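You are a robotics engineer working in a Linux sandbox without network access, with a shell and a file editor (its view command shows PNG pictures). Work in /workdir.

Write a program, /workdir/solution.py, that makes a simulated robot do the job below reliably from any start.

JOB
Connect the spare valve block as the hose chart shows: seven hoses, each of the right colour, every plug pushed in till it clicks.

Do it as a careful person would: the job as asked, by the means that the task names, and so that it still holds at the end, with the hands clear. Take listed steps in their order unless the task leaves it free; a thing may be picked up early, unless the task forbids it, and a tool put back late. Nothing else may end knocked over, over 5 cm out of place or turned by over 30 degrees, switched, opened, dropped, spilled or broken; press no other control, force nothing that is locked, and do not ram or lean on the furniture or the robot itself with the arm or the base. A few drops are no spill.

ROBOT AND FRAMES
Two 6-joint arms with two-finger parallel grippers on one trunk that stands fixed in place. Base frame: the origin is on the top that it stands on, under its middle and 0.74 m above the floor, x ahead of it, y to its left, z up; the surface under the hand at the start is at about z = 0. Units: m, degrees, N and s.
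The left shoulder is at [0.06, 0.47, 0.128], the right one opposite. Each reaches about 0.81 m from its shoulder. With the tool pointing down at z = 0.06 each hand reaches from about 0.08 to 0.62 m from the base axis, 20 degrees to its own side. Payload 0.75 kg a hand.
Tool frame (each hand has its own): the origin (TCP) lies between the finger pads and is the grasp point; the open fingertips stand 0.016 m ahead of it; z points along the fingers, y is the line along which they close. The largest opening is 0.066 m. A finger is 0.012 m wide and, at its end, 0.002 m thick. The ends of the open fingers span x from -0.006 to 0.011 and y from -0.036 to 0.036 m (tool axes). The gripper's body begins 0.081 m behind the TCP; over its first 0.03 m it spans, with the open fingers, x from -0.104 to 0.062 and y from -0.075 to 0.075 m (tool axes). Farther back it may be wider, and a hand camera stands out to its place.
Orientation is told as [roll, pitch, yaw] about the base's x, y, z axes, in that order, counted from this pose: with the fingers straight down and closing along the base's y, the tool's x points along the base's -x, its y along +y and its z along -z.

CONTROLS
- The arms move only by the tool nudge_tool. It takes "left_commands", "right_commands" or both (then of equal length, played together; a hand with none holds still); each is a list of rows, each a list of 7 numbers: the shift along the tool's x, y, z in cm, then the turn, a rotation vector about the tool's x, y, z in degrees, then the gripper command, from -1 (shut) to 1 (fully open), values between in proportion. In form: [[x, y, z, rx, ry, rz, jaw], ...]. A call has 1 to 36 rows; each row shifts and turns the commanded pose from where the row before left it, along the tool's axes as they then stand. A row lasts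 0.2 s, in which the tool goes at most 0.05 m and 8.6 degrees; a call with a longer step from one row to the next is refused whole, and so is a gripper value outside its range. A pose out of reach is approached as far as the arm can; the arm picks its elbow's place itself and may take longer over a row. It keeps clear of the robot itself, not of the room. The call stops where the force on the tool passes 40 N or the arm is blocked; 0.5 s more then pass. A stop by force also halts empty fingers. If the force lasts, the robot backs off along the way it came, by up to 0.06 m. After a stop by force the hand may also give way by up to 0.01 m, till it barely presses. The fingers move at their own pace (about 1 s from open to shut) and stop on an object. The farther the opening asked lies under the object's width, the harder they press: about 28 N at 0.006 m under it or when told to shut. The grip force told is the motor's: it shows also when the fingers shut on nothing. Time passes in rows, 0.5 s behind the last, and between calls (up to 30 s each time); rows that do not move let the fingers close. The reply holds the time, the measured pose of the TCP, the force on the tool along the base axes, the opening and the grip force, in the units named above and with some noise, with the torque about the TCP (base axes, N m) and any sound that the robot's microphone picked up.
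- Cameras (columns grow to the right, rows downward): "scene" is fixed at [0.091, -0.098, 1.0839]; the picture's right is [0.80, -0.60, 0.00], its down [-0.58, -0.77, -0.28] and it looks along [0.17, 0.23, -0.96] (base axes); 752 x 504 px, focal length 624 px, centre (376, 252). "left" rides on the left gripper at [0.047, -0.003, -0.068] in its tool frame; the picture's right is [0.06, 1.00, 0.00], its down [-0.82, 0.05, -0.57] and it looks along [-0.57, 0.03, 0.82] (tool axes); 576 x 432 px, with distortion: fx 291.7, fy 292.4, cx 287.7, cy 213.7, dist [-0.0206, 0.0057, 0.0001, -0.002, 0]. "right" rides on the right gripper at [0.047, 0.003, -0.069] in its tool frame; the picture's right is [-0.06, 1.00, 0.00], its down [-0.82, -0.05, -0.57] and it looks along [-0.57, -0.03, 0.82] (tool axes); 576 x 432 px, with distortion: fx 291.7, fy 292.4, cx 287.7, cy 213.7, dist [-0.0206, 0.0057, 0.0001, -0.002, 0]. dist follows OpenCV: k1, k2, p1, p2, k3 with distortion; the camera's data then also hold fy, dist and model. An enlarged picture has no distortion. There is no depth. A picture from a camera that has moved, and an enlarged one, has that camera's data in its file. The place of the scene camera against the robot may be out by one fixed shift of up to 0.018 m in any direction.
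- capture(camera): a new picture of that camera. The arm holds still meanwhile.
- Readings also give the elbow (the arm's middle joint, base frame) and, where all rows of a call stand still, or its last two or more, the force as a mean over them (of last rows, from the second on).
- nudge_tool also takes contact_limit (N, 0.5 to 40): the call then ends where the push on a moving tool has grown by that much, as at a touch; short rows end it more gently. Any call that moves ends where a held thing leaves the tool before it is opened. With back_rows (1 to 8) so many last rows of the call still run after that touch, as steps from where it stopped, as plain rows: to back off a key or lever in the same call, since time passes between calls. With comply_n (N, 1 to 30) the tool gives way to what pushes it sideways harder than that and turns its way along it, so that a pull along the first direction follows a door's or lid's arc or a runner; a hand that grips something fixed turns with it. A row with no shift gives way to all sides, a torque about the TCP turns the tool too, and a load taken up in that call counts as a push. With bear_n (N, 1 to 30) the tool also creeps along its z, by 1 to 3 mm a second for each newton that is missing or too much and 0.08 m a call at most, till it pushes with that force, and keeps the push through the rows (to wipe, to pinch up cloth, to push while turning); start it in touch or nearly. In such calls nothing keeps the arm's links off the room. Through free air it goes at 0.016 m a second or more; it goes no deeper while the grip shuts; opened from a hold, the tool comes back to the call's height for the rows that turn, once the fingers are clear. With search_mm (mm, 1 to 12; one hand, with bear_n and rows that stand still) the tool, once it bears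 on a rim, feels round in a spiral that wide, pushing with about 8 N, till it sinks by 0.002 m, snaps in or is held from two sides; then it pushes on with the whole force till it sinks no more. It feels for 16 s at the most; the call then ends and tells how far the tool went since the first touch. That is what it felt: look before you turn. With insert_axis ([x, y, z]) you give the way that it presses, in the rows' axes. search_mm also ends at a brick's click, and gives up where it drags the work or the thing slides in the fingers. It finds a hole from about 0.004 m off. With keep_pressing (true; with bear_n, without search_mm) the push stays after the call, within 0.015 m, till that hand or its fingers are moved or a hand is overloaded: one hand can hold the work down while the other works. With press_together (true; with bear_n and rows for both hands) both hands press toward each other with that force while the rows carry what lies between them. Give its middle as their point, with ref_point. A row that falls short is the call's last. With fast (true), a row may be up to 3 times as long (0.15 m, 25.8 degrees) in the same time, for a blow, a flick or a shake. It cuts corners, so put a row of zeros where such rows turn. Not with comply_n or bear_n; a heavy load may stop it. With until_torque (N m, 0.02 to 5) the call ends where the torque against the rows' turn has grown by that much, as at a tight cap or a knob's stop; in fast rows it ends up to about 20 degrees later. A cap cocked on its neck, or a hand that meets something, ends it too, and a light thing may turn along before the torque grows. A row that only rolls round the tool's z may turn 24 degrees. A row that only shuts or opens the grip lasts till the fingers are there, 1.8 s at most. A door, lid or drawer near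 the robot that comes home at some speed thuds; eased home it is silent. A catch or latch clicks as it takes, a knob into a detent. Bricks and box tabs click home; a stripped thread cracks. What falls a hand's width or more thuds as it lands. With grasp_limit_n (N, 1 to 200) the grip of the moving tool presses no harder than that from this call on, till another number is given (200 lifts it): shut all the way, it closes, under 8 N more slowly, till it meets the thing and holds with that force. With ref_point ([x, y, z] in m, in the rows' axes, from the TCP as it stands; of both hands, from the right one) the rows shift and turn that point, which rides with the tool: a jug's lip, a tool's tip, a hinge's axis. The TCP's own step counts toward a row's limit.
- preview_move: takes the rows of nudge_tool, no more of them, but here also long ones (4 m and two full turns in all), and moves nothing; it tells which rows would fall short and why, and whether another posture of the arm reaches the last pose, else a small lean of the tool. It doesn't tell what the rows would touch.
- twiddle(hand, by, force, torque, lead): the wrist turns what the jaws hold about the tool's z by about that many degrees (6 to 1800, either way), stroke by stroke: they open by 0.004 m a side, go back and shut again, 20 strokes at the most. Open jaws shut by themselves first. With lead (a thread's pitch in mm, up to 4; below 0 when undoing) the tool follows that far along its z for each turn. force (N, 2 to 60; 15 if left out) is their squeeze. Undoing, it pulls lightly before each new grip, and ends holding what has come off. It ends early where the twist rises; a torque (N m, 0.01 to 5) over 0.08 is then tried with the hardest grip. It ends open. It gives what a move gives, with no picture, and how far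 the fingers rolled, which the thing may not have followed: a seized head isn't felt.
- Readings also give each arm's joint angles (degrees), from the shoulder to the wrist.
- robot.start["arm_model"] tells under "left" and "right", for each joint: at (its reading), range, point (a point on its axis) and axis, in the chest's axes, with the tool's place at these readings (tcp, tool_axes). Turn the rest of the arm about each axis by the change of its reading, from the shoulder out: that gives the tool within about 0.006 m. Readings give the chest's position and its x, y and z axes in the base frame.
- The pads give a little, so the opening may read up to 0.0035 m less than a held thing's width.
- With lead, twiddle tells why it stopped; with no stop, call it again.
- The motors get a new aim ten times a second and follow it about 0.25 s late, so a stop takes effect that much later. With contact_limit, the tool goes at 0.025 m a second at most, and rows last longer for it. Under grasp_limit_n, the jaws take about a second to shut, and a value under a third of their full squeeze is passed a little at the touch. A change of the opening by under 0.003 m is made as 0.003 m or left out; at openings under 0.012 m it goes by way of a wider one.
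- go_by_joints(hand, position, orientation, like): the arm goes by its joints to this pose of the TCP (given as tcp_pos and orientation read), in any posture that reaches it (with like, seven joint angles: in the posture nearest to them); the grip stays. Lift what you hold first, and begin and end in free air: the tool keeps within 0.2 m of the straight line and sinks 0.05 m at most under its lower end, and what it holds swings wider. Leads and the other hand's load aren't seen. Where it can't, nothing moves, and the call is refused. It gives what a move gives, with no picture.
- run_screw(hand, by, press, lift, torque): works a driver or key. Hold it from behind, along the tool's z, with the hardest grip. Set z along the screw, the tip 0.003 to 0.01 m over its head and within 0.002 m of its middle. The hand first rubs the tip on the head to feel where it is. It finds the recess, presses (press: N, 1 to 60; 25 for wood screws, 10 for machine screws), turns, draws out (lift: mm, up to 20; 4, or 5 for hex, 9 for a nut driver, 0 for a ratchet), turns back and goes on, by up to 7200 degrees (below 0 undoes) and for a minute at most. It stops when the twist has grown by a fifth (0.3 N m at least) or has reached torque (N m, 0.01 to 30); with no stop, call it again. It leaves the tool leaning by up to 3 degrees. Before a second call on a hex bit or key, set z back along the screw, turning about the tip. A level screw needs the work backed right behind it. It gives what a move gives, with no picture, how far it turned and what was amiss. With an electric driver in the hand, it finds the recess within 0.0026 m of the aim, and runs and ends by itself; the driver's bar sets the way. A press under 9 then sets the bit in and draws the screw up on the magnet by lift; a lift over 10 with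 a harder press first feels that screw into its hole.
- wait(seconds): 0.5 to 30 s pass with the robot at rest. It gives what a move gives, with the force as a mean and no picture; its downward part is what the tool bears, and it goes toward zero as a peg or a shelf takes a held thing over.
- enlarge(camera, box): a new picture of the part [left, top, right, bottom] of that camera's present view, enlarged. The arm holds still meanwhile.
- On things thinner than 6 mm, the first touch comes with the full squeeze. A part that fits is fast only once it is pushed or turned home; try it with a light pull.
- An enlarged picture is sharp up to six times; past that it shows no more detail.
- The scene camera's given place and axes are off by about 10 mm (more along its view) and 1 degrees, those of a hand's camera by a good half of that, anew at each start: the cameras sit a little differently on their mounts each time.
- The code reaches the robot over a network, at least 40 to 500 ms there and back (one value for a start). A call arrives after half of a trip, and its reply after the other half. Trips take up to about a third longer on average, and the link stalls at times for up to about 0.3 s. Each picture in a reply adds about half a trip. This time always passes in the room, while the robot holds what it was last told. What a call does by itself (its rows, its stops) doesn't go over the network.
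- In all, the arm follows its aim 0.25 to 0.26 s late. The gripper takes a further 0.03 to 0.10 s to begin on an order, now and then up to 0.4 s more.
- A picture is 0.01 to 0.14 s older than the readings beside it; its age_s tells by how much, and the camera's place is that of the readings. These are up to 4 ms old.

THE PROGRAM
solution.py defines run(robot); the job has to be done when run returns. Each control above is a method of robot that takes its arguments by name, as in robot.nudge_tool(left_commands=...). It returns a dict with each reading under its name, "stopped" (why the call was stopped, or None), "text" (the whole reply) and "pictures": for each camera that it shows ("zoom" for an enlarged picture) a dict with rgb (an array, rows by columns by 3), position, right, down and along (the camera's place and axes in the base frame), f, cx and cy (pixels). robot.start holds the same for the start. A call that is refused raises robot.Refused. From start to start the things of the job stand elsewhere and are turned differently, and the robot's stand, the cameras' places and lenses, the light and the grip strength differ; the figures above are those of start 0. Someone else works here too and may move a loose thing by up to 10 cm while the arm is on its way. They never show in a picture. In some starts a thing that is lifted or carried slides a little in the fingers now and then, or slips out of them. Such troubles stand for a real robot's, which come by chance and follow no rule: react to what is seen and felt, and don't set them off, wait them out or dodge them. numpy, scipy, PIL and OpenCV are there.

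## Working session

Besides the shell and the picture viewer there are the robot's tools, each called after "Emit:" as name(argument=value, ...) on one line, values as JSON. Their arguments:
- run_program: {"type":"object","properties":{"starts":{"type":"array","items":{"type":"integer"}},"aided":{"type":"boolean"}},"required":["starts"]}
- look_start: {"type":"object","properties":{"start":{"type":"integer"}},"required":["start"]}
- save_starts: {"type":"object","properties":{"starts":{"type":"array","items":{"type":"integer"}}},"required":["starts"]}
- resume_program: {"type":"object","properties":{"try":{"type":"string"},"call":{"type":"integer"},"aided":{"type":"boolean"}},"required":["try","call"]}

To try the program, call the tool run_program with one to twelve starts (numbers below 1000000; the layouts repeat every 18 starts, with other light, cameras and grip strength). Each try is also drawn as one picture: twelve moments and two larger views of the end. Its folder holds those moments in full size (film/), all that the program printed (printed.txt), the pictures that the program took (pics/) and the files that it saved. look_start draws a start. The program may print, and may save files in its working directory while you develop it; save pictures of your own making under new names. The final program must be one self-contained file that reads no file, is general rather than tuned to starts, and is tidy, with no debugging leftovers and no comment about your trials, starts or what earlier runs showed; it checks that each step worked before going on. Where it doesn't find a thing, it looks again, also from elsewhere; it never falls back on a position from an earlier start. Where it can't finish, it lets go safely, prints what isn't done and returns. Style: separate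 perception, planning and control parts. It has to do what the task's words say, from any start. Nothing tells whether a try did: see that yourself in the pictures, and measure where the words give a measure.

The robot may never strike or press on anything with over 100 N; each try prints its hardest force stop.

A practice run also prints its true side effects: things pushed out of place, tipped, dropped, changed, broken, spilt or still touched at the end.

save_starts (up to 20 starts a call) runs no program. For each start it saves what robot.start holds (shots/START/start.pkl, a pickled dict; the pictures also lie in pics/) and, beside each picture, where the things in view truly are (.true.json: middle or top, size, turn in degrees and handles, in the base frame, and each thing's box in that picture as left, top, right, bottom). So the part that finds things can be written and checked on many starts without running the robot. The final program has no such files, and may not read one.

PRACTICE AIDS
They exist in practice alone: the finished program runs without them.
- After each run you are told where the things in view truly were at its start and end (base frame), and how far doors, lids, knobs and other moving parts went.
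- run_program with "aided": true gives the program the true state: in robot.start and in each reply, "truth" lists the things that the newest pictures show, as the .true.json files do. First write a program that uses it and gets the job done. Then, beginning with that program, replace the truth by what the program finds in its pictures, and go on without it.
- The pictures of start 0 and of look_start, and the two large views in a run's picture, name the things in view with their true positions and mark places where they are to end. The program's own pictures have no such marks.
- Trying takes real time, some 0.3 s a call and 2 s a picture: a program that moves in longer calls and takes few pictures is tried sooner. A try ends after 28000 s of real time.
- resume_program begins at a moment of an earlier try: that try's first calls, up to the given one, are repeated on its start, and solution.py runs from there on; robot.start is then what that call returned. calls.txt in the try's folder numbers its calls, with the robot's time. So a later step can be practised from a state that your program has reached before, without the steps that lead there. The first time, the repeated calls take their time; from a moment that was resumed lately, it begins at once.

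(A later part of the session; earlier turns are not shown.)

```bash
cd /workdir && cat src/p_hand.py
```

```text
# ----------------------------------------------------------------------------
# Control: what one hand does with a plug
# ----------------------------------------------------------------------------

TRAVEL_HEIGHT = 0.17
PICK_GAP, RELEASE_GAP, HOSE_GAP = 0.027, 0.026, 0.0068
STARTED_DEPTH, HOME_DEPTH = 0.0035, 0.0118
PUSH_POSE = pose([-0.015, 0, -0.003]) @ grip_pose(18.0)
CHART_VIEWS = (([-0.07, 0.08, 0.26], 0, -57, -12), ([-0.11, 0.02, 0.27], 0, -57, 0), ([-0.1, 0.17, 0.25], 0, -60, -25))
SHOVES = (20.0, 26.0, 32.0, 32.0)


def camera_pose(position, roll, pitch, yaw, sign):
    """A tool pose given for the left hand, mirrored for the right one."""
    return pose(np.multiply(position, [1, sign, 1]), euler(roll * sign, pitch, yaw * sign) @ TOOL_DOWN)


def at_depth(mouth, depth):
    """The frame of a plug whose tip is so deep in a port."""
    return mouth @ pose([depth - STEM_TIP, 0, 0])


def depth_in(mouth, plug):
    return apply(inverse(mouth) @ plug, [STEM_TIP, 0, 0])[0]


class FellOut(Setback):
    """A plug that had been started in a port is no longer in it."""


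class Hand(Arm):
    def __init__(self, robot, side):
        super().__init__(robot, side)
        self.block = None
        self.held = None

    @property
    def holding(self):
        return self.held is not None and self.gap > 0.009

    def go(self, *waypoints, still=0, shift=0.04, degrees=7.5):
        stopped = self.move(*waypoints, shift=shift, degrees=degrees, still=still)
        if stopped:
            raise Setback(stopped)

    def overhead(self, tool):
        return self.chain.within_reach(pose(max(0.0, TRAVEL_HEIGHT - tool[2, 3]) * UP) @ tool)

    def travel(self, target, still=2):
        """Go to a pose by way of a height that clears the block, through the middle of the arm's range if need be."""
        up, over = self.overhead(self.tool), self.overhead(target)
        try:
            self.go(up, over, target, still=still)
        except OutOfReach:
            self.go(up, camera_pose([0.28, 0.25, 0.22], 0, 0, -60, self.sign), over, target, still=still)

    def park(self):
        self.travel(camera_pose([0.2, 0.42, 0.3], 0, 0, -20, self.sign), still=0)

    def calibrate(self):
        """Find the block, then learn the arm's errors from several views of it."""
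        calibration = Calibration(self)
        for position, *angles in (([0.24, 0.10, 0.16], 0, -50, -22), ([0.22, 0.03, 0.14], 0, -45, 0),
                                  ([0.22, -0.02, 0.14], -10, -30, 0), ([0.2, 0.15, 0.2], 0, -35, -35)):
            self.go(camera_pose(position, *angles, self.sign), still=2)
            view = self.look()
            found = find_block(view)
            if found:
                calibration.add(view, found[0])
                break
        else:
            raise Setback("the valve block was not found")
        for position, *angles in (([-0.14, 0.15, 0.09], 0, -20, -40), ([-0.11, 0.06, 0.14], 0, -8, 0),
                                  ([-0.09, 0.03, 0.08], -20, -35, 0), ([-0.12, 0.05, 0.06], 10, -40, 20)):
            targets = (calibration.block @ camera_pose(np.add(position, [0, aside, 0]), *angles, self.sign)
                       for aside in np.arange(0, 0.11, 0.02))
            target = next((t for t in targets if self.ease(t) > 0), None)
            if target is None:
                continue
            self.go(target, still=2)
            view = self.look()
            found = find_block(view) if len(calibration.sightings) == 1 else None
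            found = found or track_block(view, inverse(view.camera) @ calibration.block)
            if found and len(found[1]) >= 12:
                calibration.add(view, found[0])
        if len(calibration.sightings) < 3:
            raise Setback("too few views of the valve block")
        self.block = calibration.block

    def ease(self, *waypoints):
        """Degrees by which the elbow stays more bent than 40 at the last waypoint; very low if out of reach."""
        try:
            return np.degrees(self.solve(waypoints, 0.06, 20.0)[-1][ELBOW]) - 40.0
        except OutOfReach:
            return -np.inf

    def mouth(self, port):
        return self.block @ pose(PORTS[port])

    def survey(self, survey, place, aside):
        """Add a view of the strip of table whose outer edge lies this far to the hand's side of the block's middle."""
        self.jaw = 1.0
        aside += self.block[1, 3] * self.sign - 0.045
        self.travel(self.chain.within_reach(camera_pose([place, aside, 0.25], 0, 0, -90, self.sign)))
        survey.add(self.look())

    def chart_views(self):
        for position, *angles in CHART_VIEWS:
            target = self.block @ camera_pose(position, *angles, self.sign)
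            if self.ease(target) > -20:
                self.travel(target)
                yield self.look()

    def sight(self, plug, filled):
        """Look at a plug again from above, in case it has been moved or is off the table. Returns its frame."""
        self.travel(self.chain.within_reach(viewing_pose(plug.frame)))
        near = Survey(self.block, filled)
        near.add(self.look(), 0.2)
        offsets = [np.linalg.norm(p.centre - plug.centre) + 0.0004 * abs(wrap(p.yaw - plug.yaw))
                   if p.colour == plug.colour and p.score > 0.6 else np.inf for p in near.plugs]
        if min(offsets, default=np.inf) > 0.03:
            raise Setback("the plug is no longer where it was seen")
        plug = near.plugs[int(np.argmin(offsets))]
        return fit_loose_plug(self.zoom(plug.centre, 0.04), plug.frame)

    def locate(self, frame, lean):
        """Look at a plug from just above the grip. Returns its exact frame."""
        self.jaw = 2 * PICK_GAP / FULL_GAP - 1
        self.go(pose(0.045 * UP) @ frame @ grip_pose(lean), still=2)
        view = self.zoom(frame[:3, 3], 0.035)
        fitted, quality = fit_plug(view, inverse(view.camera) @ frame, LYING_SPREAD)
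        if quality < GOOD_FIT:
            raise Setback("the plug's outline was not found")
        frame = unrolled(view.camera @ fitted)
        if frame[2, 3] < PLUG_HEIGHT + 0.003:
            return level(np.r_[frame[:2, 3], max(frame[2, 3], PLUG_HEIGHT)], heading(frame[:3, 0]))
        return frame

    def pick(self, frame, lean):
        target = frame @ grip_pose(lean)
        self.go(pose(0.025 * UP) @ target, still=3, shift=0.01)
        stopped = self.creep([pose(height * UP) @ target for height in (0.012, 0.004, 0.0005, 0.0005)])
        if stopped or np.linalg.norm(difference(self.tool, target)[:3]) > 0.006:
            raise Setback("the fingers did not get down beside the plug")
        self.grip(0.0)
        self.send([], still=1)
        if not 0.0125 < self.gap < 0.0175:
            raise Setback(f"the fingers closed to {self.gap * 1000:.1f} mm instead of on a plug")
        self.held = inverse(grip_pose(lean))

    def along(self, route, held):
        """The tool poses that take a plug, held in this way, along a route as nearly as the arm can."""
        return [self.chain.within_reach(frame @ inverse(held)) for frame in route]

    def carry(self, *tools, still=0, shift=0.03):
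        self.go(*tools, still=still, shift=shift)
        if not self.holding:
            raise Setback("the plug has left the fingers")

    def examine(self, mouth, guess, spread):
        """A close picture of a plug at a port. Returns the port's frame and the plug's as they are seen."""
        view = self.zoom(apply(guess, [0.012, 0, 0]), 0.033)
        port = inverse(view.camera) @ unrolled(mouth)
        if self.held is None and port_is_empty(view, port):
            raise FellOut("the plug is not in the port")
        fitted, quality = fit_plug(view, inverse(view.camera) @ guess, spread, max(0.0, depth_in(mouth, guess)))
        if quality < GOOD_FIT:
            raise Setback("the plug's outline was not found at the port")
        ring = fit_ring(view, port)
        if ring is not None:
            mouth = pose((view.camera @ ring)[:3, 3], mouth[:3, :3])
        return mouth, unrolled(view.camera @ fitted, guess[:3, 2])

    def rolled(self, mouth):
        """A port's frame with the least roll about its axis that leaves the arm bent enough to push."""
        mouths = [mouth @ level([0, 0, 0], 0, -roll * self.sign) for roll in range(0, 26, 5)]
        eases = [self.ease(m @ pose([-0.06, 0, 0.06]) @ inverse(self.held), m @ inverse(self.held)) for m in mouths]
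        return mouths[np.argmax(np.minimum(eases, 8.0))]

    def start_plug(self, mouth):
        """Line the held plug up with a port and slide its stem in. Returns the port's frame and the depth."""
        clicks = self.clicks
        for height in (0.0, 0.0007, -0.0007, 0.0):
            self.carry(at_depth(mouth, -0.035) @ inverse(self.held), shift=0.015)
            for _ in range(3):
                self.carry(at_depth(mouth, -0.018) @ inverse(self.held), still=2, shift=0.012)
                before = self.held
                mouth, _ = self.check_hold(mouth)
                if np.linalg.norm(difference(self.held, before)[3:]) < np.radians(8):
                    break
            self.slide_in(mouth @ pose(height * UP))
            if self.clicks > clicks:
                return mouth, HOME_DEPTH
            mouth, plug = self.check_hold(mouth)
            off_axis = np.linalg.norm(apply(inverse(mouth) @ plug, [HEX_HALF, 0, 0])[1:])
            if depth_in(mouth, plug) > STARTED_DEPTH and off_axis < 0.0025:
                return mouth, depth_in(mouth, plug)
        raise Setback("the plug did not enter the port")

    def check_hold(self, mouth):
        """Measure how the plug sits in the fingers. Returns the port's frame and the plug's."""
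        if not self.holding:
            raise Setback("the plug has left the fingers")
        mouth, plug = self.examine(mouth, self.tool @ self.held, HELD_SPREAD)
        self.held = inverse(self.tool) @ plug
        return mouth, plug

    def slide_in(self, mouth):
        """Push the stem gently into the port, as far as the seal."""
        stopped = self.creep([at_depth(mouth, d) @ inverse(self.held) for d in (-0.013, -0.009, -0.006, -0.0035, -0.0015)])
        for step in range(0 if stopped else 14):
            stopped = self.press(mouth, apply(self.held, [0.012, 0, 0]), 1.2, 0.001)
            depth = depth_in(mouth, self.tool @ self.held)
            if stopped or depth > 0.0065 or np.linalg.norm(self.force) > 33 or (step > 8 and depth < 0.002):
                break
        self.relax()

    def push_home(self, mouth, depth, clicks):
        """Take the hose loosely behind the plug's collar and push on the collar till the plug clicks."""
        self.held = None
        for attempt, shove in enumerate(SHOVES):
            if self.clicks > clicks:
                return
            self.grip(RELEASE_GAP)
            self.go(at_depth(mouth, depth - 0.009) @ PUSH_POSE, still=1, shift=0.01)
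            mouth, plug = self.examine(mouth, at_depth(mouth, depth), PORT_SPREAD)
            depth = depth_in(mouth, plug)
            if depth > HOME_DEPTH and attempt > 1:
                return
            collar = apply(plug, [COLLAR_END, 0, 0])
            contact = pose(collar, mouth[:3, :3]) @ pose([-COLLAR_END, 0, 0]) @ PUSH_POSE
            self.creep([pose(-0.005 * mouth[:3, 0]) @ contact])
            self.grip(HOSE_GAP)
            self.creep([pose(-back * mouth[:3, 0]) @ contact for back in (0.002, 0.0)])
            point = apply(inverse(self.tool), collar) * [1, 0, 1]
            for step in range(10):
                blocked = self.press(mouth, point, 3.5, 0.0) and not self.lost_hold
                if blocked or self.clicks > clicks or (step > 1 and np.linalg.norm(self.force) > 26):
                    break
            if not blocked and self.clicks == clicks:
                self.press(mouth, point, shove, 0.003)
            self.relax()
        if self.clicks == clicks:
            raise Setback("the plug did not click home")

    def let_go(self):
        """Open the fingers a little and draw them out of whatever lies around them."""
        self.held = None
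        self.grip(max(RELEASE_GAP, self.gap))
        tool = self.tool
        self.go(pose(-0.025 * unit(tool[:3, 2] * [0, 1, 1])) @ tool, self.chain.within_reach(pose(0.07 * UP) @ tool), shift=0.02)
```

```bash
cd /workdir && cat src/n_arm.py src/m_kin.py
```

```text
class Setback(Exception):
    """A step has not worked; the hand has to recover and look again."""


class OutOfReach(Setback):
    """A pose that the arm cannot take."""


class Arm:
    """Moves one arm in true coordinates: it allows for joint offsets and for friction in the joints."""

    def __init__(self, robot, side):
        self.robot, self.side = robot, side
        self.sign = 1.0 if side == "left" else -1.0
        self.chain = Chain(robot.start, side)
        self.offsets = np.zeros(6)
        self.mount_error = np.zeros(6)
        self.jaw, self.clicks = 1.0, 0
        self.joints = self.chain.rest
        self._read(robot.start)
        self.aim = self.chain.forward(self.joints)
        self.moving = np.zeros(6)
        self.lens = View(robot.start["pictures"][side])
        camera = self.lens.reported
        self.given_mount = pose([0.047, -0.003 * self.sign, -0.0686], self.aim[:3, :3].T @ camera[:3, :3])
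        self.camera_bias = camera[:3, 3] - (self.aim @ self.given_mount)[:3, 3]

    def _read(self, reply):
        def own(name):
            return np.array(reply[f"{self.side}_{name}"], float)
        coarse = np.radians(own("joint angles"))[MOVING_JOINTS]
        read = pose(own("tcp_pos"), euler(*own("orientation")) @ TOOL_DOWN)
        weights = np.array([1e4] * 3 + [1e3] * 3)
        rows = np.vstack([self.chain.jacobian(coarse) * weights[:, None], np.eye(6) * 1e3])
        misfit = np.r_[difference(read, self.chain.forward(coarse)) * weights, np.zeros(6)]
        self.joints = coarse + np.linalg.lstsq(rows, misfit, rcond=None)[0]
        self.force, self.gap = own("force"), float(own("finger_gap"))
        self.clicks += any(word in str(reply.get("heard", "")) for word in ("snap", "click"))
        self.reply = reply

    @property
    def tool(self):
        return self.chain.forward(self.joints + self.offsets)

    @property
    def mount(self):
        return self.given_mount @ small_pose(self.mount_error)

    @property
    def lost_hold(self):
        return "left the tool" in (self.reply["stopped"] or "")

    @property
    def command(self):
        joints = self.chain.inverse(self.aim, self.joints)
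        return self.joints if joints is None else joints

    def look(self, box=None):
        """A new picture from the hand's camera, with the joint angles and the camera pose that go with it."""
        if box is None:
            view = View(self.robot.capture(camera=self.side)["pictures"][self.side])
        else:
            view = View(self.robot.enlarge(camera=self.side, box=[int(b) for b in box])["pictures"]["zoom"])
        read = pose(-self.camera_bias) @ view.reported @ inverse(self.given_mount)
        joints = self.chain.inverse(read, self.joints)
        view.joints = self.joints = self.joints if joints is None else joints
        view.camera = self.tool @ self.mount
        for side in (-1, 1):
            view.hide(apply(inverse(self.mount), finger_corners(self.gap, side)))
        return view

    def zoom(self, point, radius):
        """An enlarged picture of what lies within this radius of a point."""
        seen = apply(inverse(self.tool @ self.mount), point)
        half = max(self.lens.size[1] / 12, radius / seen[2] * self.lens.focal[0]) * self.lens.size / self.lens.size[1]
        half = np.minimum(half, self.lens.size / 2)
        middle = np.clip(self.lens.pixels(seen), half, self.lens.size - half)
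        return self.look(np.r_[middle - half, middle + half])

    def unwound(self, frame):
        """A frame's heading, counted within the wrist's turn; at the gap in that turn, from the side the wrist is on."""
        side = self.sign * (np.degrees(self.offsets[WRIST]) + 20.0 * (self.joints[WRIST] / np.pi) ** 3)
        middle = heading(frame[:3, 3] - self.chain.points[0]) + side
        return middle + wrap(heading(frame[:3, 1]) - 90 - middle)

    def sweep(self, start, end, shift, degrees):
        """Poses along a straight line that turn about the vertical the way the wrist allows."""
        first, last = self.unwound(start), self.unwound(end)
        tilts = [euler(0, 0, -yaw) @ frame[:3, :3] for yaw, frame in ((first, start), (last, end))]
        tilt, way = turn_vector(tilts[1] @ tilts[0].T), end[:3, 3] - start[:3, 3]
        count = np.ceil(max(np.linalg.norm(way) / shift, np.hypot(last - first, np.degrees(np.linalg.norm(tilt))) / degrees, 1))
        return [pose(start[:3, 3] + way * t, euler(0, 0, first + (last - first) * t) @ turn(tilt * t) @ tilts[0])
                for t in np.arange(1, count + 1) / count]

    def solve(self, waypoints, shift=0.03, degrees=6.0):
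        """Joint readings along straight lines through the waypoints, the wrist turning as far as it can."""
        joints, least = self.joints + self.offsets, min(2.0, self.chain.margin(self.joints) - 0.3)
        here, path, stop = self.tool, [], self.chain.limits[WRIST] + np.radians([3.0, -3.0])
        for waypoint in waypoints:
            for here in self.sweep(here, waypoint, shift, degrees):
                joints = self.chain.inverse(here, joints)
                if joints is not None:
                    path.append(joints - self.offsets)
                    path[-1][WRIST] = np.clip(path[-1][WRIST], *stop)
                if joints is None or self.chain.margin(path[-1]) < least or abs(joints - path[-1])[WRIST] > WRIST_SHORTFALL:
                    raise OutOfReach(f"the {self.side} arm cannot reach {here[:3, 3].round(3)}")
        return path

    def lag(self, joints, moving):
        """How far each joint's command has to lead it so that it moves in the given sense."""
        reach = np.linalg.norm((self.chain.forward(joints)[:3, 3] - self.chain.points[0])[:2])
        forward = np.array([0.12, 0.75, 0.35, 0.35, 0.3, 0.15])
        backward = np.array([0.12, max(0.3, 3.7 * reach - 0.55), 0.4, 0.05, 0.35, 0.15])
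        return np.radians(np.where(moving > 0, forward, backward) * moving)

    def send(self, aims, still=0, **options):
        """Run through commanded poses, in as few calls as they fit. Returns why it stopped, or None."""
        rows = []
        for target in list(aims) + [aims[-1] if aims else self.aim] * still:
            for aim in between(self.aim, target, 0.048, 8.4):
                step = inverse(self.aim) @ aim
                rows.append([*(step[:3, 3] * 100).tolist(), *np.degrees(turn_vector(step[:3, :3])).tolist(), self.jaw])
                self.aim = aim
        for first in range(0, len(rows), 36):
            self._read(self.robot.nudge_tool(**{f"{self.side}_commands": rows[first:first + 36]}, **options))
            if self.reply["stopped"]:
                self.aim, self.moving = self.chain.forward(self.joints), np.zeros(6)
                return self.reply["stopped"]
        return None

    def follow(self, path, still=0, **options):
        """Run along a path of joint readings, leading each joint by its friction."""
        aims, last = [], self.joints
        for joints in path:
            self.moving = np.where(np.abs(joints - last) > np.radians(0.1), np.sign(joints - last), self.moving)
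            aims.append(self.chain.forward(joints + self.lag(joints, self.moving)))
            last = joints
        return self.send(aims, still, **options)

    def move(self, *waypoints, shift=0.03, degrees=6.0, still=0, **options):
        return self.follow(self.solve(waypoints, shift, degrees), still, **options)

    def creep(self, targets):
        """Pass through nearby poses one call at a time, making up for what the joints fell short; as `send`."""
        for target in targets:
            step = self.solve([target])[-1] - self.joints
            lead = self.command - self.joints
            sense = np.where(np.abs(step) > np.radians(0.03), np.sign(step), 0.0)
            needed = 0.8 * self.lag(self.joints, sense)
            lead = np.where(sense * (needed - lead) > 0, needed, lead)
            lead = np.clip(lead, 1.6 * self.lag(self.joints, -np.ones(6)), 1.6 * self.lag(self.joints, np.ones(6)))
            self.moving = np.where(sense != 0, sense, self.moving)
            stopped = self.send([self.chain.forward(self.joints + step + lead)], still=1)
            if stopped:
                return stopped
        return None

    def press(self, line, point, newtons, advance):
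        """Push along a frame's x by so much more, drawing a point of the tool toward that line."""
        tool = self.tool
        jacobian = self.chain.jacobian(self.joints + self.offsets)
        jacobian[:3] += np.cross(jacobian[3:].T, tool[:3, :3] @ point).T
        error = -apply(inverse(line) @ tool, point)
        force = line[:3, :3] @ np.r_[newtons, np.clip(error[1:] * 1000, -2, 2)]
        step = jacobian[:3].T @ force / JOINT_STIFFNESS + np.linalg.solve(jacobian, np.r_[line[:3, 0] * advance, 0, 0, 0])
        return self.send([self.chain.forward(self.command + step)], still=1)

    def relax(self):
        self.send([self.chain.forward(self.joints)], still=1)
        self.moving = np.zeros(6)

    def grip(self, gap):
        self.jaw = float(np.clip(2 * gap / FULL_GAP - 1, -1, 1))
        self.send([], still=1)


class Calibration:
    """Fits an arm's joint offsets, its camera's mount and the block's place to its views of the block."""

    SPREAD = np.r_[1e-4, np.radians([0.7, 1.0, 2.5, 2.5, 2.5]), [0.007] * 3, np.radians([0.7] * 3), 0.1, 0.1, 0.001, 0.3]

    def __init__(self, arm):
        self.arm, self.sightings = arm, []
        self.values, self.block = np.zeros(16), None

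    def _block(self, values):
        return pose(self.first + values[12:15], turn(UP * values[15]))

    def _misfit(self, scaled):
        values, arm = scaled * self.SPREAD, self.arm
        mount, block = arm.given_mount @ small_pose(values[6:12]), self._block(values)
        weights = np.array([1 / 0.0006] * 3 + [1 / np.radians(0.25)] * 3)
        errors = [difference(arm.chain.forward(joints + values[:6]) @ mount @ seen, block) * weights
                  for joints, seen in self.sightings]
        return np.concatenate([e / (1 + e @ e / 60) ** 0.25 for e in errors] + [scaled])

    def add(self, view, seen):
        if not self.sightings:
            self.first = np.r_[(view.camera @ seen)[:2, 3], LOWER_ROW_HEIGHT]
        self.sightings.append((view.joints, seen))
        self.values = least_squares(self._misfit, self.values / self.SPREAD, max_nfev=15).x * self.SPREAD
        self.arm.offsets, self.arm.mount_error = self.values[:6], self.values[6:12]
        self.block = self._block(self.values)


# ----------------------------------------------------------------------------
# Control: one arm
# ----------------------------------------------------------------------------

MOVING_JOINTS = [0, 1, 3, 4, 5, 6]
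ELBOW, WRIST = 2, 5
JOINT_STIFFNESS = np.array([200.0, 250.0, 300.0, 100.0, 250.0, 10.0])
FULL_GAP = 0.066
WRIST_SHORTFALL = np.radians(40.0)
EASY_REACH = 0.575


def finger_corners(gap, side):
    """A convex body that encloses one finger, in the tool's frame."""
    tip = box_corners((-0.003, 0.0085), (-0.001, 0.003), [0.017])
    root = box_corners((-0.025, 0.025), (-0.001, 0.04), [-0.06])
    return (np.vstack([tip, root]) + [0, gap / 2, 0]) * [1, side, 1]


class Chain:
    """Forward and inverse kinematics from the robot's own arm model."""

    def __init__(self, start, side):
        model = start["arm_model"][side]
        chest = pose(start["chest position"], Rotation.from_matrix(np.transpose(start["chest axes"])).as_matrix())
        self.rest = np.radians(model["at"])[MOVING_JOINTS]
        self.limits = np.radians(model["range"])[MOVING_JOINTS]
        self.points = apply(chest, model["point"])[MOVING_JOINTS]
        self.axes = np.array([unit(chest[:3, :3] @ model["axis"][j]) for j in MOVING_JOINTS])
        self.cross = np.array([np.cross(np.eye(3), axis) for axis in self.axes])
        self.tool = chest @ pose(model["tcp"], Rotation.from_matrix(np.transpose(model["tool_axes"])).as_matrix())

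    def frames(self, joints):
        frames = [np.eye(4)]
        for angle, cross, point in zip(joints - self.rest, self.cross, self.points):
            rotation = np.eye(3) + np.sin(angle) * cross + (1 - np.cos(angle)) * cross @ cross
            frames.append(frames[-1] @ pose(point - rotation @ point, rotation))
        return np.array(frames[1:])

    def forward(self, joints):
        return self.frames(joints)[-1] @ self.tool

    def jacobian(self, joints):
        frames = self.frames(joints)
        axes = np.einsum("nij,nj->ni", frames[:, :3, :3], self.axes)
        points = np.einsum("nij,nj->ni", frames[:, :3, :3], self.points) + frames[:, :3, 3]
        return np.vstack([np.cross(axes, (frames[-1] @ self.tool)[:3, 3] - points).T, axes.T])

    def inverse(self, target, joints):
        """The joint angles nearest to the given ones that reach the pose, or None."""
        for _ in range(40):
            error = difference(target, self.forward(joints))
            if np.abs(error).max() < 1e-5:
                return joints
            jacobian = self.jacobian(joints)
            step = np.linalg.solve(jacobian.T @ jacobian + 1e-5 * np.eye(6), jacobian.T @ error)
            joints = joints + step * min(1.0, 0.4 / np.abs(step).max())
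        return None

    def within_reach(self, tool):
        """This pose, drawn level toward the shoulder if the arm would be nearly straight in it."""
        out = apply(tool @ inverse(self.tool), self.points[4]) - self.points[1]
        excess = np.linalg.norm(out[:2]) - np.sqrt(max(EASY_REACH ** 2 - out[2] ** 2, 0.0))
        return pose(-max(excess, 0.0) * unit(out * [1, 1, 0])) @ tool

    def margin(self, joints):
        """How far, in degrees, the nearest joint is from its limit."""
        return np.degrees(np.minimum(joints - self.limits[:, 0], self.limits[:, 1] - joints).min())


def between(start, end, shift, degrees):
    """Evenly spaced poses after the start up to the end, in steps no longer than those given."""
    six = difference(end, start)
    count = max(1, int(np.ceil(max(np.linalg.norm(six[:3]) / shift, np.degrees(np.linalg.norm(six[3:])) / degrees))))
    return [pose(start[:3, 3] + six[:3] * t, turn(six[3:] * t) @ start[:3, :3]) for t in np.arange(1, count + 1) / count]
```

```bash
cd /workdir && cat src/a_geometry.py src/b_view.py src/c_block.py src/d_plugs.py
```

```text
import itertools

import cv2
import numpy as np
from scipy import ndimage
from scipy.optimize import least_squares, linear_sum_assignment, milp
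from scipy.spatial.transform import Rotation

# ----------------------------------------------------------------------------
# Geometry
# ----------------------------------------------------------------------------

TOOL_DOWN = np.diag([-1.0, 1.0, -1.0])
UP = np.array([0.0, 0.0, 1.0])


def unit(v):
    return np.asarray(v, float) / np.linalg.norm(v)


def turn(vector):
    return Rotation.from_rotvec(vector).as_matrix()


def turn_vector(matrix):
    return Rotation.from_matrix(matrix).as_rotvec()


def euler(roll, pitch, yaw):
    return Rotation.from_euler("xyz", [roll, pitch, yaw], degrees=True).as_matrix()


def pose(position=(0, 0, 0), rotation=np.eye(3)):
    matrix = np.eye(4)
    matrix[:3, :3], matrix[:3, 3] = rotation, position
    return matrix


def level(position, yaw, roll=0.0):
    return pose(position, euler(roll, 0, yaw))


def unrolled(frame, up=UP):
    """A frame turned about its x till its z is nearest to the given direction."""
    left = unit(np.cross(up, frame[:3, 0]))
    return pose(frame[:3, 3], np.array([frame[:3, 0], left, np.cross(frame[:3, 0], left)]).T)


def small_pose(six):
    return pose(six[:3], turn(six[3:]))


def inverse(matrix):
    return pose(-matrix[:3, :3].T @ matrix[:3, 3], matrix[:3, :3].T)


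def apply(matrix, points):
    return np.asarray(points, float) @ matrix[:3, :3].T + matrix[:3, 3]


def difference(to, of):
    """Shift and turn, in the outer frame, that take one pose to another."""
    return np.r_[to[:3, 3] - of[:3, 3], turn_vector(to[:3, :3] @ of[:3, :3].T)]


def box_corners(xs, ys, zs):
    return np.array(list(itertools.product(xs, ys, zs)), float)


def ramp(values, zero, one):
    return np.clip((values - zero) / (one - zero), 0, 1)


def wrap(degrees):
    return (degrees + 180.0) % 360.0 - 180.0


def heading(vector):
    return np.degrees(np.arctan2(vector[1], vector[0]))


def direction(degrees):
    return np.array([np.cos(np.radians(degrees)), np.sin(np.radians(degrees)), 0.0])


# ----------------------------------------------------------------------------
# Perception: pictures
# ----------------------------------------------------------------------------

class View:
    """One picture with its lens model and the camera pose that the robot reports."""

    def __init__(self, picture):
        self.rgb = np.asarray(picture["rgb"], np.float32)
        axes = np.array([picture["right"], picture["down"], picture["along"]]).T
        self.reported = pose(picture["position"], Rotation.from_matrix(axes).as_matrix())
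        self.focal = np.array([picture["f"], picture.get("fy", picture["f"])])
        self.centre = np.array([picture["cx"], picture["cy"]]) - 0.5
        self.dist = np.asarray(picture.get("dist", np.zeros(5)), float)
        self.size = np.array(self.rgb.shape[1::-1])
        self.camera = self.reported
        self.hidden = np.zeros(self.rgb.shape[:2], np.uint8)

    def _distort(self, x, y):
        k1, k2, p1, p2, _ = self.dist
        r2 = np.minimum(x * x + y * y, 4.0)
        gain = 1 + k1 * r2 + k2 * r2 * r2
        return np.stack([x * gain + 2 * p1 * x * y + p2 * (r2 + 2 * x * x),
                         y * gain + p1 * (r2 + 2 * y * y) + 2 * p2 * x * y], -1)

    def pixels(self, points):
        """Pixels of points given in the camera's frame."""
        depth = np.maximum(points[..., 2], 1e-4)
        return self._distort(points[..., 0] / depth, points[..., 1] / depth) * self.focal + self.centre

    def rays(self, pixels):
        """Directions (of depth one) in the camera's frame through these pixels."""
        seen = (np.asarray(pixels, float) - self.centre) / self.focal
        ideal = seen.copy()
        for _ in range(4):
            ideal += seen - self._distort(ideal[..., 0], ideal[..., 1])
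        return np.concatenate([ideal, np.ones(ideal.shape[:-1] + (1,))], -1)

    def shows(self, pixels, margin=0):
        return np.all((pixels >= margin) & (pixels <= self.size - 1 - margin), -1)

    def hide(self, corners):
        """Mark the outline of a convex body, its corners given in the camera's frame, as hiding what lies behind."""
        points = (corners[:, None, None] + np.linspace(0, 1, 9)[:, None] * (corners - corners[:, None])[:, :, None])
        points = points[points[..., 2] > 0.01]
        if len(points):
            pixels = np.clip(points[:, :2] / points[:, 2:] * self.focal + self.centre, -3e4, 3e4)
            cv2.fillConvexPoly(self.hidden, cv2.convexHull(np.round(pixels).astype(np.int32)), 1)

    def sample(self, points, image=None):
        """The picture's values at a grid of camera-frame points, and where they are valid."""
        pixels = self.pixels(points).astype(np.float32)
        image = self.rgb if image is None else image
        hidden = cv2.remap(self.hidden, pixels, None, cv2.INTER_NEAREST, borderValue=1)
        values = cv2.remap(image, pixels, None, cv2.INTER_LINEAR, borderMode=cv2.BORDER_REPLICATE)
        return values, (hidden == 0) & (points[..., 2] > 0.01)


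def log_colour(rgb):
    return np.log(rgb + np.float32(14.0))


def blueness(rgb):
    logs = log_colour(rgb)
    return logs[..., 2] - logs[..., 0]


def yellowness(rgb):
    logs = log_colour(rgb)
    return (logs[..., 0] + logs[..., 1]) / 2 - logs[..., 2]


def redness(rgb):
    logs = log_colour(rgb)
    return logs[..., 0] - logs[..., 1]


def lightness(rgb):
    return log_colour(rgb).mean(-1)


def plane_grid(centre, across, along, half_width, half_height, step):
    """Points of a rectangle in space, as rows by columns by 3."""
    columns = np.arange(-round(half_width / step), round(half_width / step) + 1) * step
    rows = np.arange(-round(half_height / step), round(half_height / step) + 1) * step
    return centre + columns[None, :, None] * across + rows[:, None, None] * along


def peak(score):
    """Sub-pixel (column, row) and height of a score map's maximum; None if it lies on the border."""
    row, column = np.unravel_index(np.argmax(score), score.shape)
    if not (0 < row < score.shape[0] - 1 and 0 < column < score.shape[1] - 1):
        return None

    def vertex(a, b, c):
        return 0.5 * (a - c) / min(a - 2 * b + c, -1e-9)
    return (np.array([column + vertex(*score[row, column - 1:column + 2]),
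                      row + vertex(*score[row - 1:row + 2, column])]), float(score[row, column]))


# ----------------------------------------------------------------------------
# Perception: the valve block
# Its frame: origin in the mouth of port 4, x into the ports, y to the left, z up.
# ----------------------------------------------------------------------------

PITCH = 0.034
LOWER_ROW_HEIGHT = 0.034
UPPER_ROW = np.array([0.0555, 0.0, 0.0655])
NUMBERS, LETTERS = "1234567", "ABCDEFG"
PORTS = {name: np.array([0.0, (3 - i) * PITCH, 0.0]) + UPPER_ROW * (row is LETTERS)
         for row in (NUMBERS, LETTERS) for i, name in enumerate(row)}
BLOCK_PARTS = [box_corners((-0.007, 0.098), (-0.141, 0.141), (-0.034, -0.029)),
               box_corners((0.0, 0.08), (-0.131, 0.131), (-0.034, 0.016)),
               box_corners((0.0, 0.08), (-0.12, 0.12), (0.0, 0.03)),
               box_corners((0.0555, 0.082), (-0.123, 0.123), (0.0, 0.098))]
MARK_STEP = 0.0005


class Mark:
    """A flat feature of the block that can be matched in a picture."""

    def __init__(self, kind, port, offset, on_top=False):
        self.kind, self.port = kind, port
        self.centre = PORTS[port] + offset
        self.across = np.array([0.0, 1.0, 0.0])
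        self.along = np.array([1.0, 0.0, 0.0]) if on_top else UP
        self.normal = UP if on_top else np.array([-1.0, 0.0, 0.0])
        self.channel = {"ring": blueness, "yellow": yellowness, "white": lightness, "button": redness}[kind]
        self.half = {"ring": (0.011, 0.011), "button": (0.006, 0.006)}.get(kind, (0.012, 0.0095))
        x, y, _ = np.moveaxis(plane_grid(0, *np.eye(3)[:2], *self.half, MARK_STEP), -1, 0)
        radius = np.hypot(x, y)
        inside = {"ring": np.minimum(0.009 - radius, radius - 0.0055),
                  "button": 0.003 - radius}.get(kind, np.minimum(0.009 - abs(x), 0.0072 - abs(y)))
        self.template = np.clip(0.5 + inside / 0.001, 0, 1).astype(np.float32)

    def match(self, view, block, reach):
        """Pixel and quality of this mark near where the block's pose (in the camera) puts it."""
        centre = apply(block, self.centre)
        if -unit(centre) @ block[:3, :3] @ self.normal < 0.25 or not view.shows(view.pixels(centre), 4):
            return None
        grid = plane_grid(self.centre, self.across, self.along, self.half[0] + reach, self.half[1] + reach, MARK_STEP)
        patch = self.channel(view.sample(apply(block, grid))[0])
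        if self.kind in ("yellow", "white"):
            patch = cv2.morphologyEx(patch, cv2.MORPH_CLOSE, np.ones((9, 9), np.uint8))
        found = peak(cv2.matchTemplate(patch, self.template, cv2.TM_CCOEFF_NORMED))
        if found is None or found[1] < 0.8:
            return None
        shift = found[0] * MARK_STEP - reach
        return view.pixels(apply(block, self.centre + shift[0] * self.across + shift[1] * self.along)), found[1]


MARKS = ([Mark("ring", port, 0.0) for port in PORTS]
         + [Mark("yellow", port, [0, 0, 0.0192]) for port in LETTERS]
         + [Mark("yellow", port, [0.0118, 0, 0.030], on_top=True) for port in LETTERS]
         + [Mark("white", port, [0, 0, -0.0192]) for port in NUMBERS]
         + [Mark("button", port, [0.0383, 0, 0.0285], on_top=True) for port in NUMBERS])


def fit_block(view, guess, points, pixels, spread, noise=0.5):
    """Robust pose of the block in the camera from matched points, held loosely to the guess."""
    points, pixels = np.array(points), np.array(pixels)
    pivot = pose(points.mean(0))

    def moved(six):
        return guess @ pivot @ small_pose(six) @ inverse(pivot)

    def misfit(six):
        return np.r_[((view.pixels(apply(moved(six), points)) - pixels) / noise).ravel(), six / spread]
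    six = np.zeros(6)
    for scale in (20.0, 2.0):
        six = least_squares(misfit, six, loss="cauchy", f_scale=scale, x_scale=spread, max_nfev=25).x
    block = moved(six)
    return block, np.linalg.norm(view.pixels(apply(block, points)) - pixels, axis=1)


def track_block(view, guess, reach=0.013):
    """Refine the block's pose in the camera. Returns it with the marks that agree, or None."""
    block, spread = guess, np.array([0.01] * 3 + [0.04] * 3)
    for reach in (reach, 0.004):
        found = [(mark, mark.match(view, block, reach)) for mark in MARKS]
        found = [(mark, hit[0]) for mark, hit in found if hit]
        if len(found) < 4:
            return None
        block, errors = fit_block(view, block, [m.centre for m, _ in found], [p for _, p in found], spread)
    good = [mark for (mark, _), error in zip(found, errors) if error < 1.5]
    return (block, good) if len(good) >= 4 else None


def ring_centres(view):
    """Pixels of the closed blue rings in a picture."""
    blue = cv2.GaussianBlur(blueness(view.rgb), (0, 0), 0.7)
    centres = []
    for level in np.median(blue) + np.arange(0.2, 1.3, 0.15):
        contours, tree = cv2.findContours((blue > level).astype(np.uint8), cv2.RETR_CCOMP, cv2.CHAIN_APPROX_NONE)
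        for contour, links in zip(contours, tree[0] if contours else []):
            area = cv2.contourArea(contour)
            if links[2] < 0 or not 60 < area < 6000 or not 0.15 < cv2.contourArea(contours[links[2]]) / area < 0.7:
                continue
            centre, axes, _ = cv2.fitEllipse(contour)
            if abs(area / (np.pi / 4 * axes[0] * axes[1]) - 1) < 0.06 and all(
                    np.linalg.norm(c - centre) > 4 for c in centres):
                centres.append(np.array(centre))
    return np.array(centres).reshape(-1, 2)


def find_block(view):
    """The block's pose in the camera with no guess; it counts only if both of its ends are seen."""
    rings = ring_centres(view)
    if len(rings) < 7:
        return None
    rays = view.rays(rings) @ view.reported[:3, :3].T
    eye, model = view.reported[:3, 3], np.array(list(PORTS.values()))
    gaps = np.linalg.norm(rings[:, None] - rings, axis=2) + np.eye(len(rings)) * 1e6
    spread, best = np.array([0.03] * 3 + [0.15] * 3), (0, None)
    for a in np.argsort(np.linalg.norm(rings - rings.mean(0), axis=1))[:5]:
        pair = sorted([a, int(np.argmin(gaps[a]))], key=lambda i: -rays[i, 1] / np.linalg.norm(rays[i]))
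        level = rays[pair] / np.linalg.norm(rays[pair].mean(0))
        left, right = eye + level * PITCH / np.linalg.norm(level[0] - level[1])
        for port in NUMBERS[:-1] + LETTERS[:-1]:
            block, matched = inverse(view.reported) @ pose(left - PORTS[port]), []
            for gate in (0.4, 0.4, 0.25, 0.1):
                distance = np.linalg.norm(view.pixels(apply(block, model))[:, None] - rings, axis=2)
                matched = np.flatnonzero(distance.min(1) < gate * gaps[a].min())
                if len(matched) < 3:
                    break
                block, _ = fit_block(view, block, model[matched], rings[distance.argmin(1)[matched]], spread, 2.0)
            if len(matched) > best[0] and {0, 6} <= set(matched % 7):
                best = (len(matched), block)
    tracked = track_block(view, best[1]) if best[0] >= 7 else None
    return tracked if tracked and len(tracked[1]) >= 16 else None


# ----------------------------------------------------------------------------
# Perception: plugs and hoses on the table
# A plug's frame: origin in the middle of its hexagon, x toward the tip of its stem.
# ----------------------------------------------------------------------------

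COLOURS = ("blue", "black", "red")
HOSE_LENGTH = 0.246
PLUG_HEIGHT = 0.007
CELL = 0.001


def disc(radius):
    return cv2.getStructuringElement(cv2.MORPH_ELLIPSE, (2 * radius + 1, 2 * radius + 1))


def wood_colour(view):
    """The table's log colour in this picture: the median of what looks like wood."""
    rgb = view.rgb[::4, ::4][view.hidden[::4, ::4] == 0]
    woody = (blueness(rgb) < -0.12) & (blueness(rgb) > -0.9) & (abs(redness(rgb) - 0.17) < 0.2) & (lightness(rgb) > 4.0)
    return np.median(log_colour(rgb[woody] if woody.sum() > 200 else rgb), axis=0)


def materials(view):
    """How much each pixel looks like blue, black and red hose and like bare metal, from 0 to 1."""
    logs = cv2.GaussianBlur(log_colour(view.rgb), (0, 0), 0.6) - wood_colour(view)
    cool, warm, light = logs[..., 2] - logs[..., 0], logs[..., 0] - logs[..., 1], logs.mean(-1)
    blue, red = ramp(cool, 0.55, 0.85), ramp(warm, 0.35, 0.65)
    plain = (1 - blue) * (1 - red)
    black = ramp(light, -0.75, -1.1) * plain
    metal = np.minimum(1, ramp(cool, 0.06, 0.22) + 0.3 * ramp(light, -0.35, -0.65)) * plain * ramp(light, -1.5, -1.1)
    return np.dstack([blue, black, red, metal]).astype(np.float32)


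class TableMap:
    """A picture's materials laid out on the table, one cell to the millimetre; rows run along x."""

    def __init__(self, view, centre, reach):
        self.corner = np.asarray(centre[:2]) - round(reach / CELL) * CELL
        grid = plane_grid(np.r_[centre[:2], PLUG_HEIGHT], np.eye(3)[1], np.eye(3)[0], reach, reach, CELL)
        self.layers, seen = view.sample(apply(inverse(view.camera), grid), view.materials)
        rays = view.camera[:3, 3] - grid
        self.seen = seen & (rays[..., 2] > 0.42 * np.linalg.norm(rays, axis=-1))
        self.layers[..., 1] = np.minimum(1.0, 1.3 * cv2.morphologyEx(self.layers[..., 1], cv2.MORPH_CLOSE, disc(3)))
        self.layers[..., 3] = cv2.morphologyEx(self.layers[..., 3], cv2.MORPH_OPEN, disc(2))
        self.layers *= self.seen[..., None]

    def blurred(self, sigma):
        return cv2.GaussianBlur(self.layers, (0, 0), sigma / CELL)

    def at(self, image, points):
        cells = np.clip(np.rint((points - self.corner) / CELL).astype(int), 0, len(image) - 1)
        return image[cells[..., 0], cells[..., 1]]


class Plug:
    def __init__(self, frame, colour, score):
        self.frame, self.colour, self.score = frame, colour, score

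    @property
    def centre(self):
        return self.frame[:3, 3]

    @property
    def yaw(self):
        return heading(self.frame[:3, 0])


def detect_plugs(view, centre, reach):
    """Plugs that lie within reach of a place: a metal body with a hose running from one of its ends."""
    table = TableMap(view, centre, reach)
    fine, soft = table.blurred(0.0012), table.blurred(0.0025)
    hose_near = cv2.dilate(soft[..., :3].max(-1), np.ones((41, 41), np.uint8))
    spots = np.argwhere(((soft[..., 3] > 0.5) & (hose_near > 0.5) & (table.blurred(0.012)[..., 3] < 0.6))[::2, ::2])
    spots = spots * 2 * CELL + table.corner
    yaws = np.arange(0, 360, 7.5)
    axes = np.array([euler(0, 0, yaw)[:2, :2] for yaw in yaws])

    def probe(image, *offsets):
        return table.at(image, spots[None, :, None] + (np.array(offsets) * 0.001 @ axes.transpose(0, 2, 1)).swapaxes(0, 1)[:, None])
    body = probe(soft[..., 3], (-7, 0), (0, 0), (7, 0), (0, 3), (0, -3)).mean(0)
    stem = probe(fine[..., 3], (14, 0), (18, 0)).mean(0)
    hose = probe(fine[..., :3], (-15, 0), (-20, 0), (-25, 0), (-30, 0), (-36, 0)).mean(0)
    beside_body = [probe(soft[..., 3], (-5, 14 * s), (6, 13 * s), (20, 10 * s)).mean(0) for s in (1, -1)]
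    beside_hose = [probe(fine[..., :3], (-24, 9 * s), (-32, 9 * s)).mean(0) for s in (1, -1)]
    ahead = probe(cv2.dilate(fine[..., :3], disc(5)), (2, 0), (8, 0), (14, 0)).mean(0)
    seen = probe(table.seen, (12, 0), (0, 8), (0, -8), (-25, 7), (-25, -7)).all(0)

    def clear(sides):
        return 1 - 0.55 * np.minimum(*sides) - 0.45 * np.maximum(*sides)
    metal = (0.8 * body + 0.2 * stem) * clear(beside_body) * seen
    scores = np.sqrt(np.maximum(0, metal[..., None] * hose * clear(beside_hose) * (1 - 0.7 * ahead)))
    plugs = []
    while scores.size and scores.max() > 0.55:
        spot, yaw, colour = np.unravel_index(np.argmax(scores), scores.shape)
        frame = pose(np.r_[spots[spot], PLUG_HEIGHT], euler(0, 0, yaws[yaw]))
        plugs.append(Plug(frame, COLOURS[colour], float(scores.max())))
        scores[np.linalg.norm((spots - spots[spot]) @ axes[yaw] / [0.022, 0.011], axis=1) < 1] = 0
    return plugs
```

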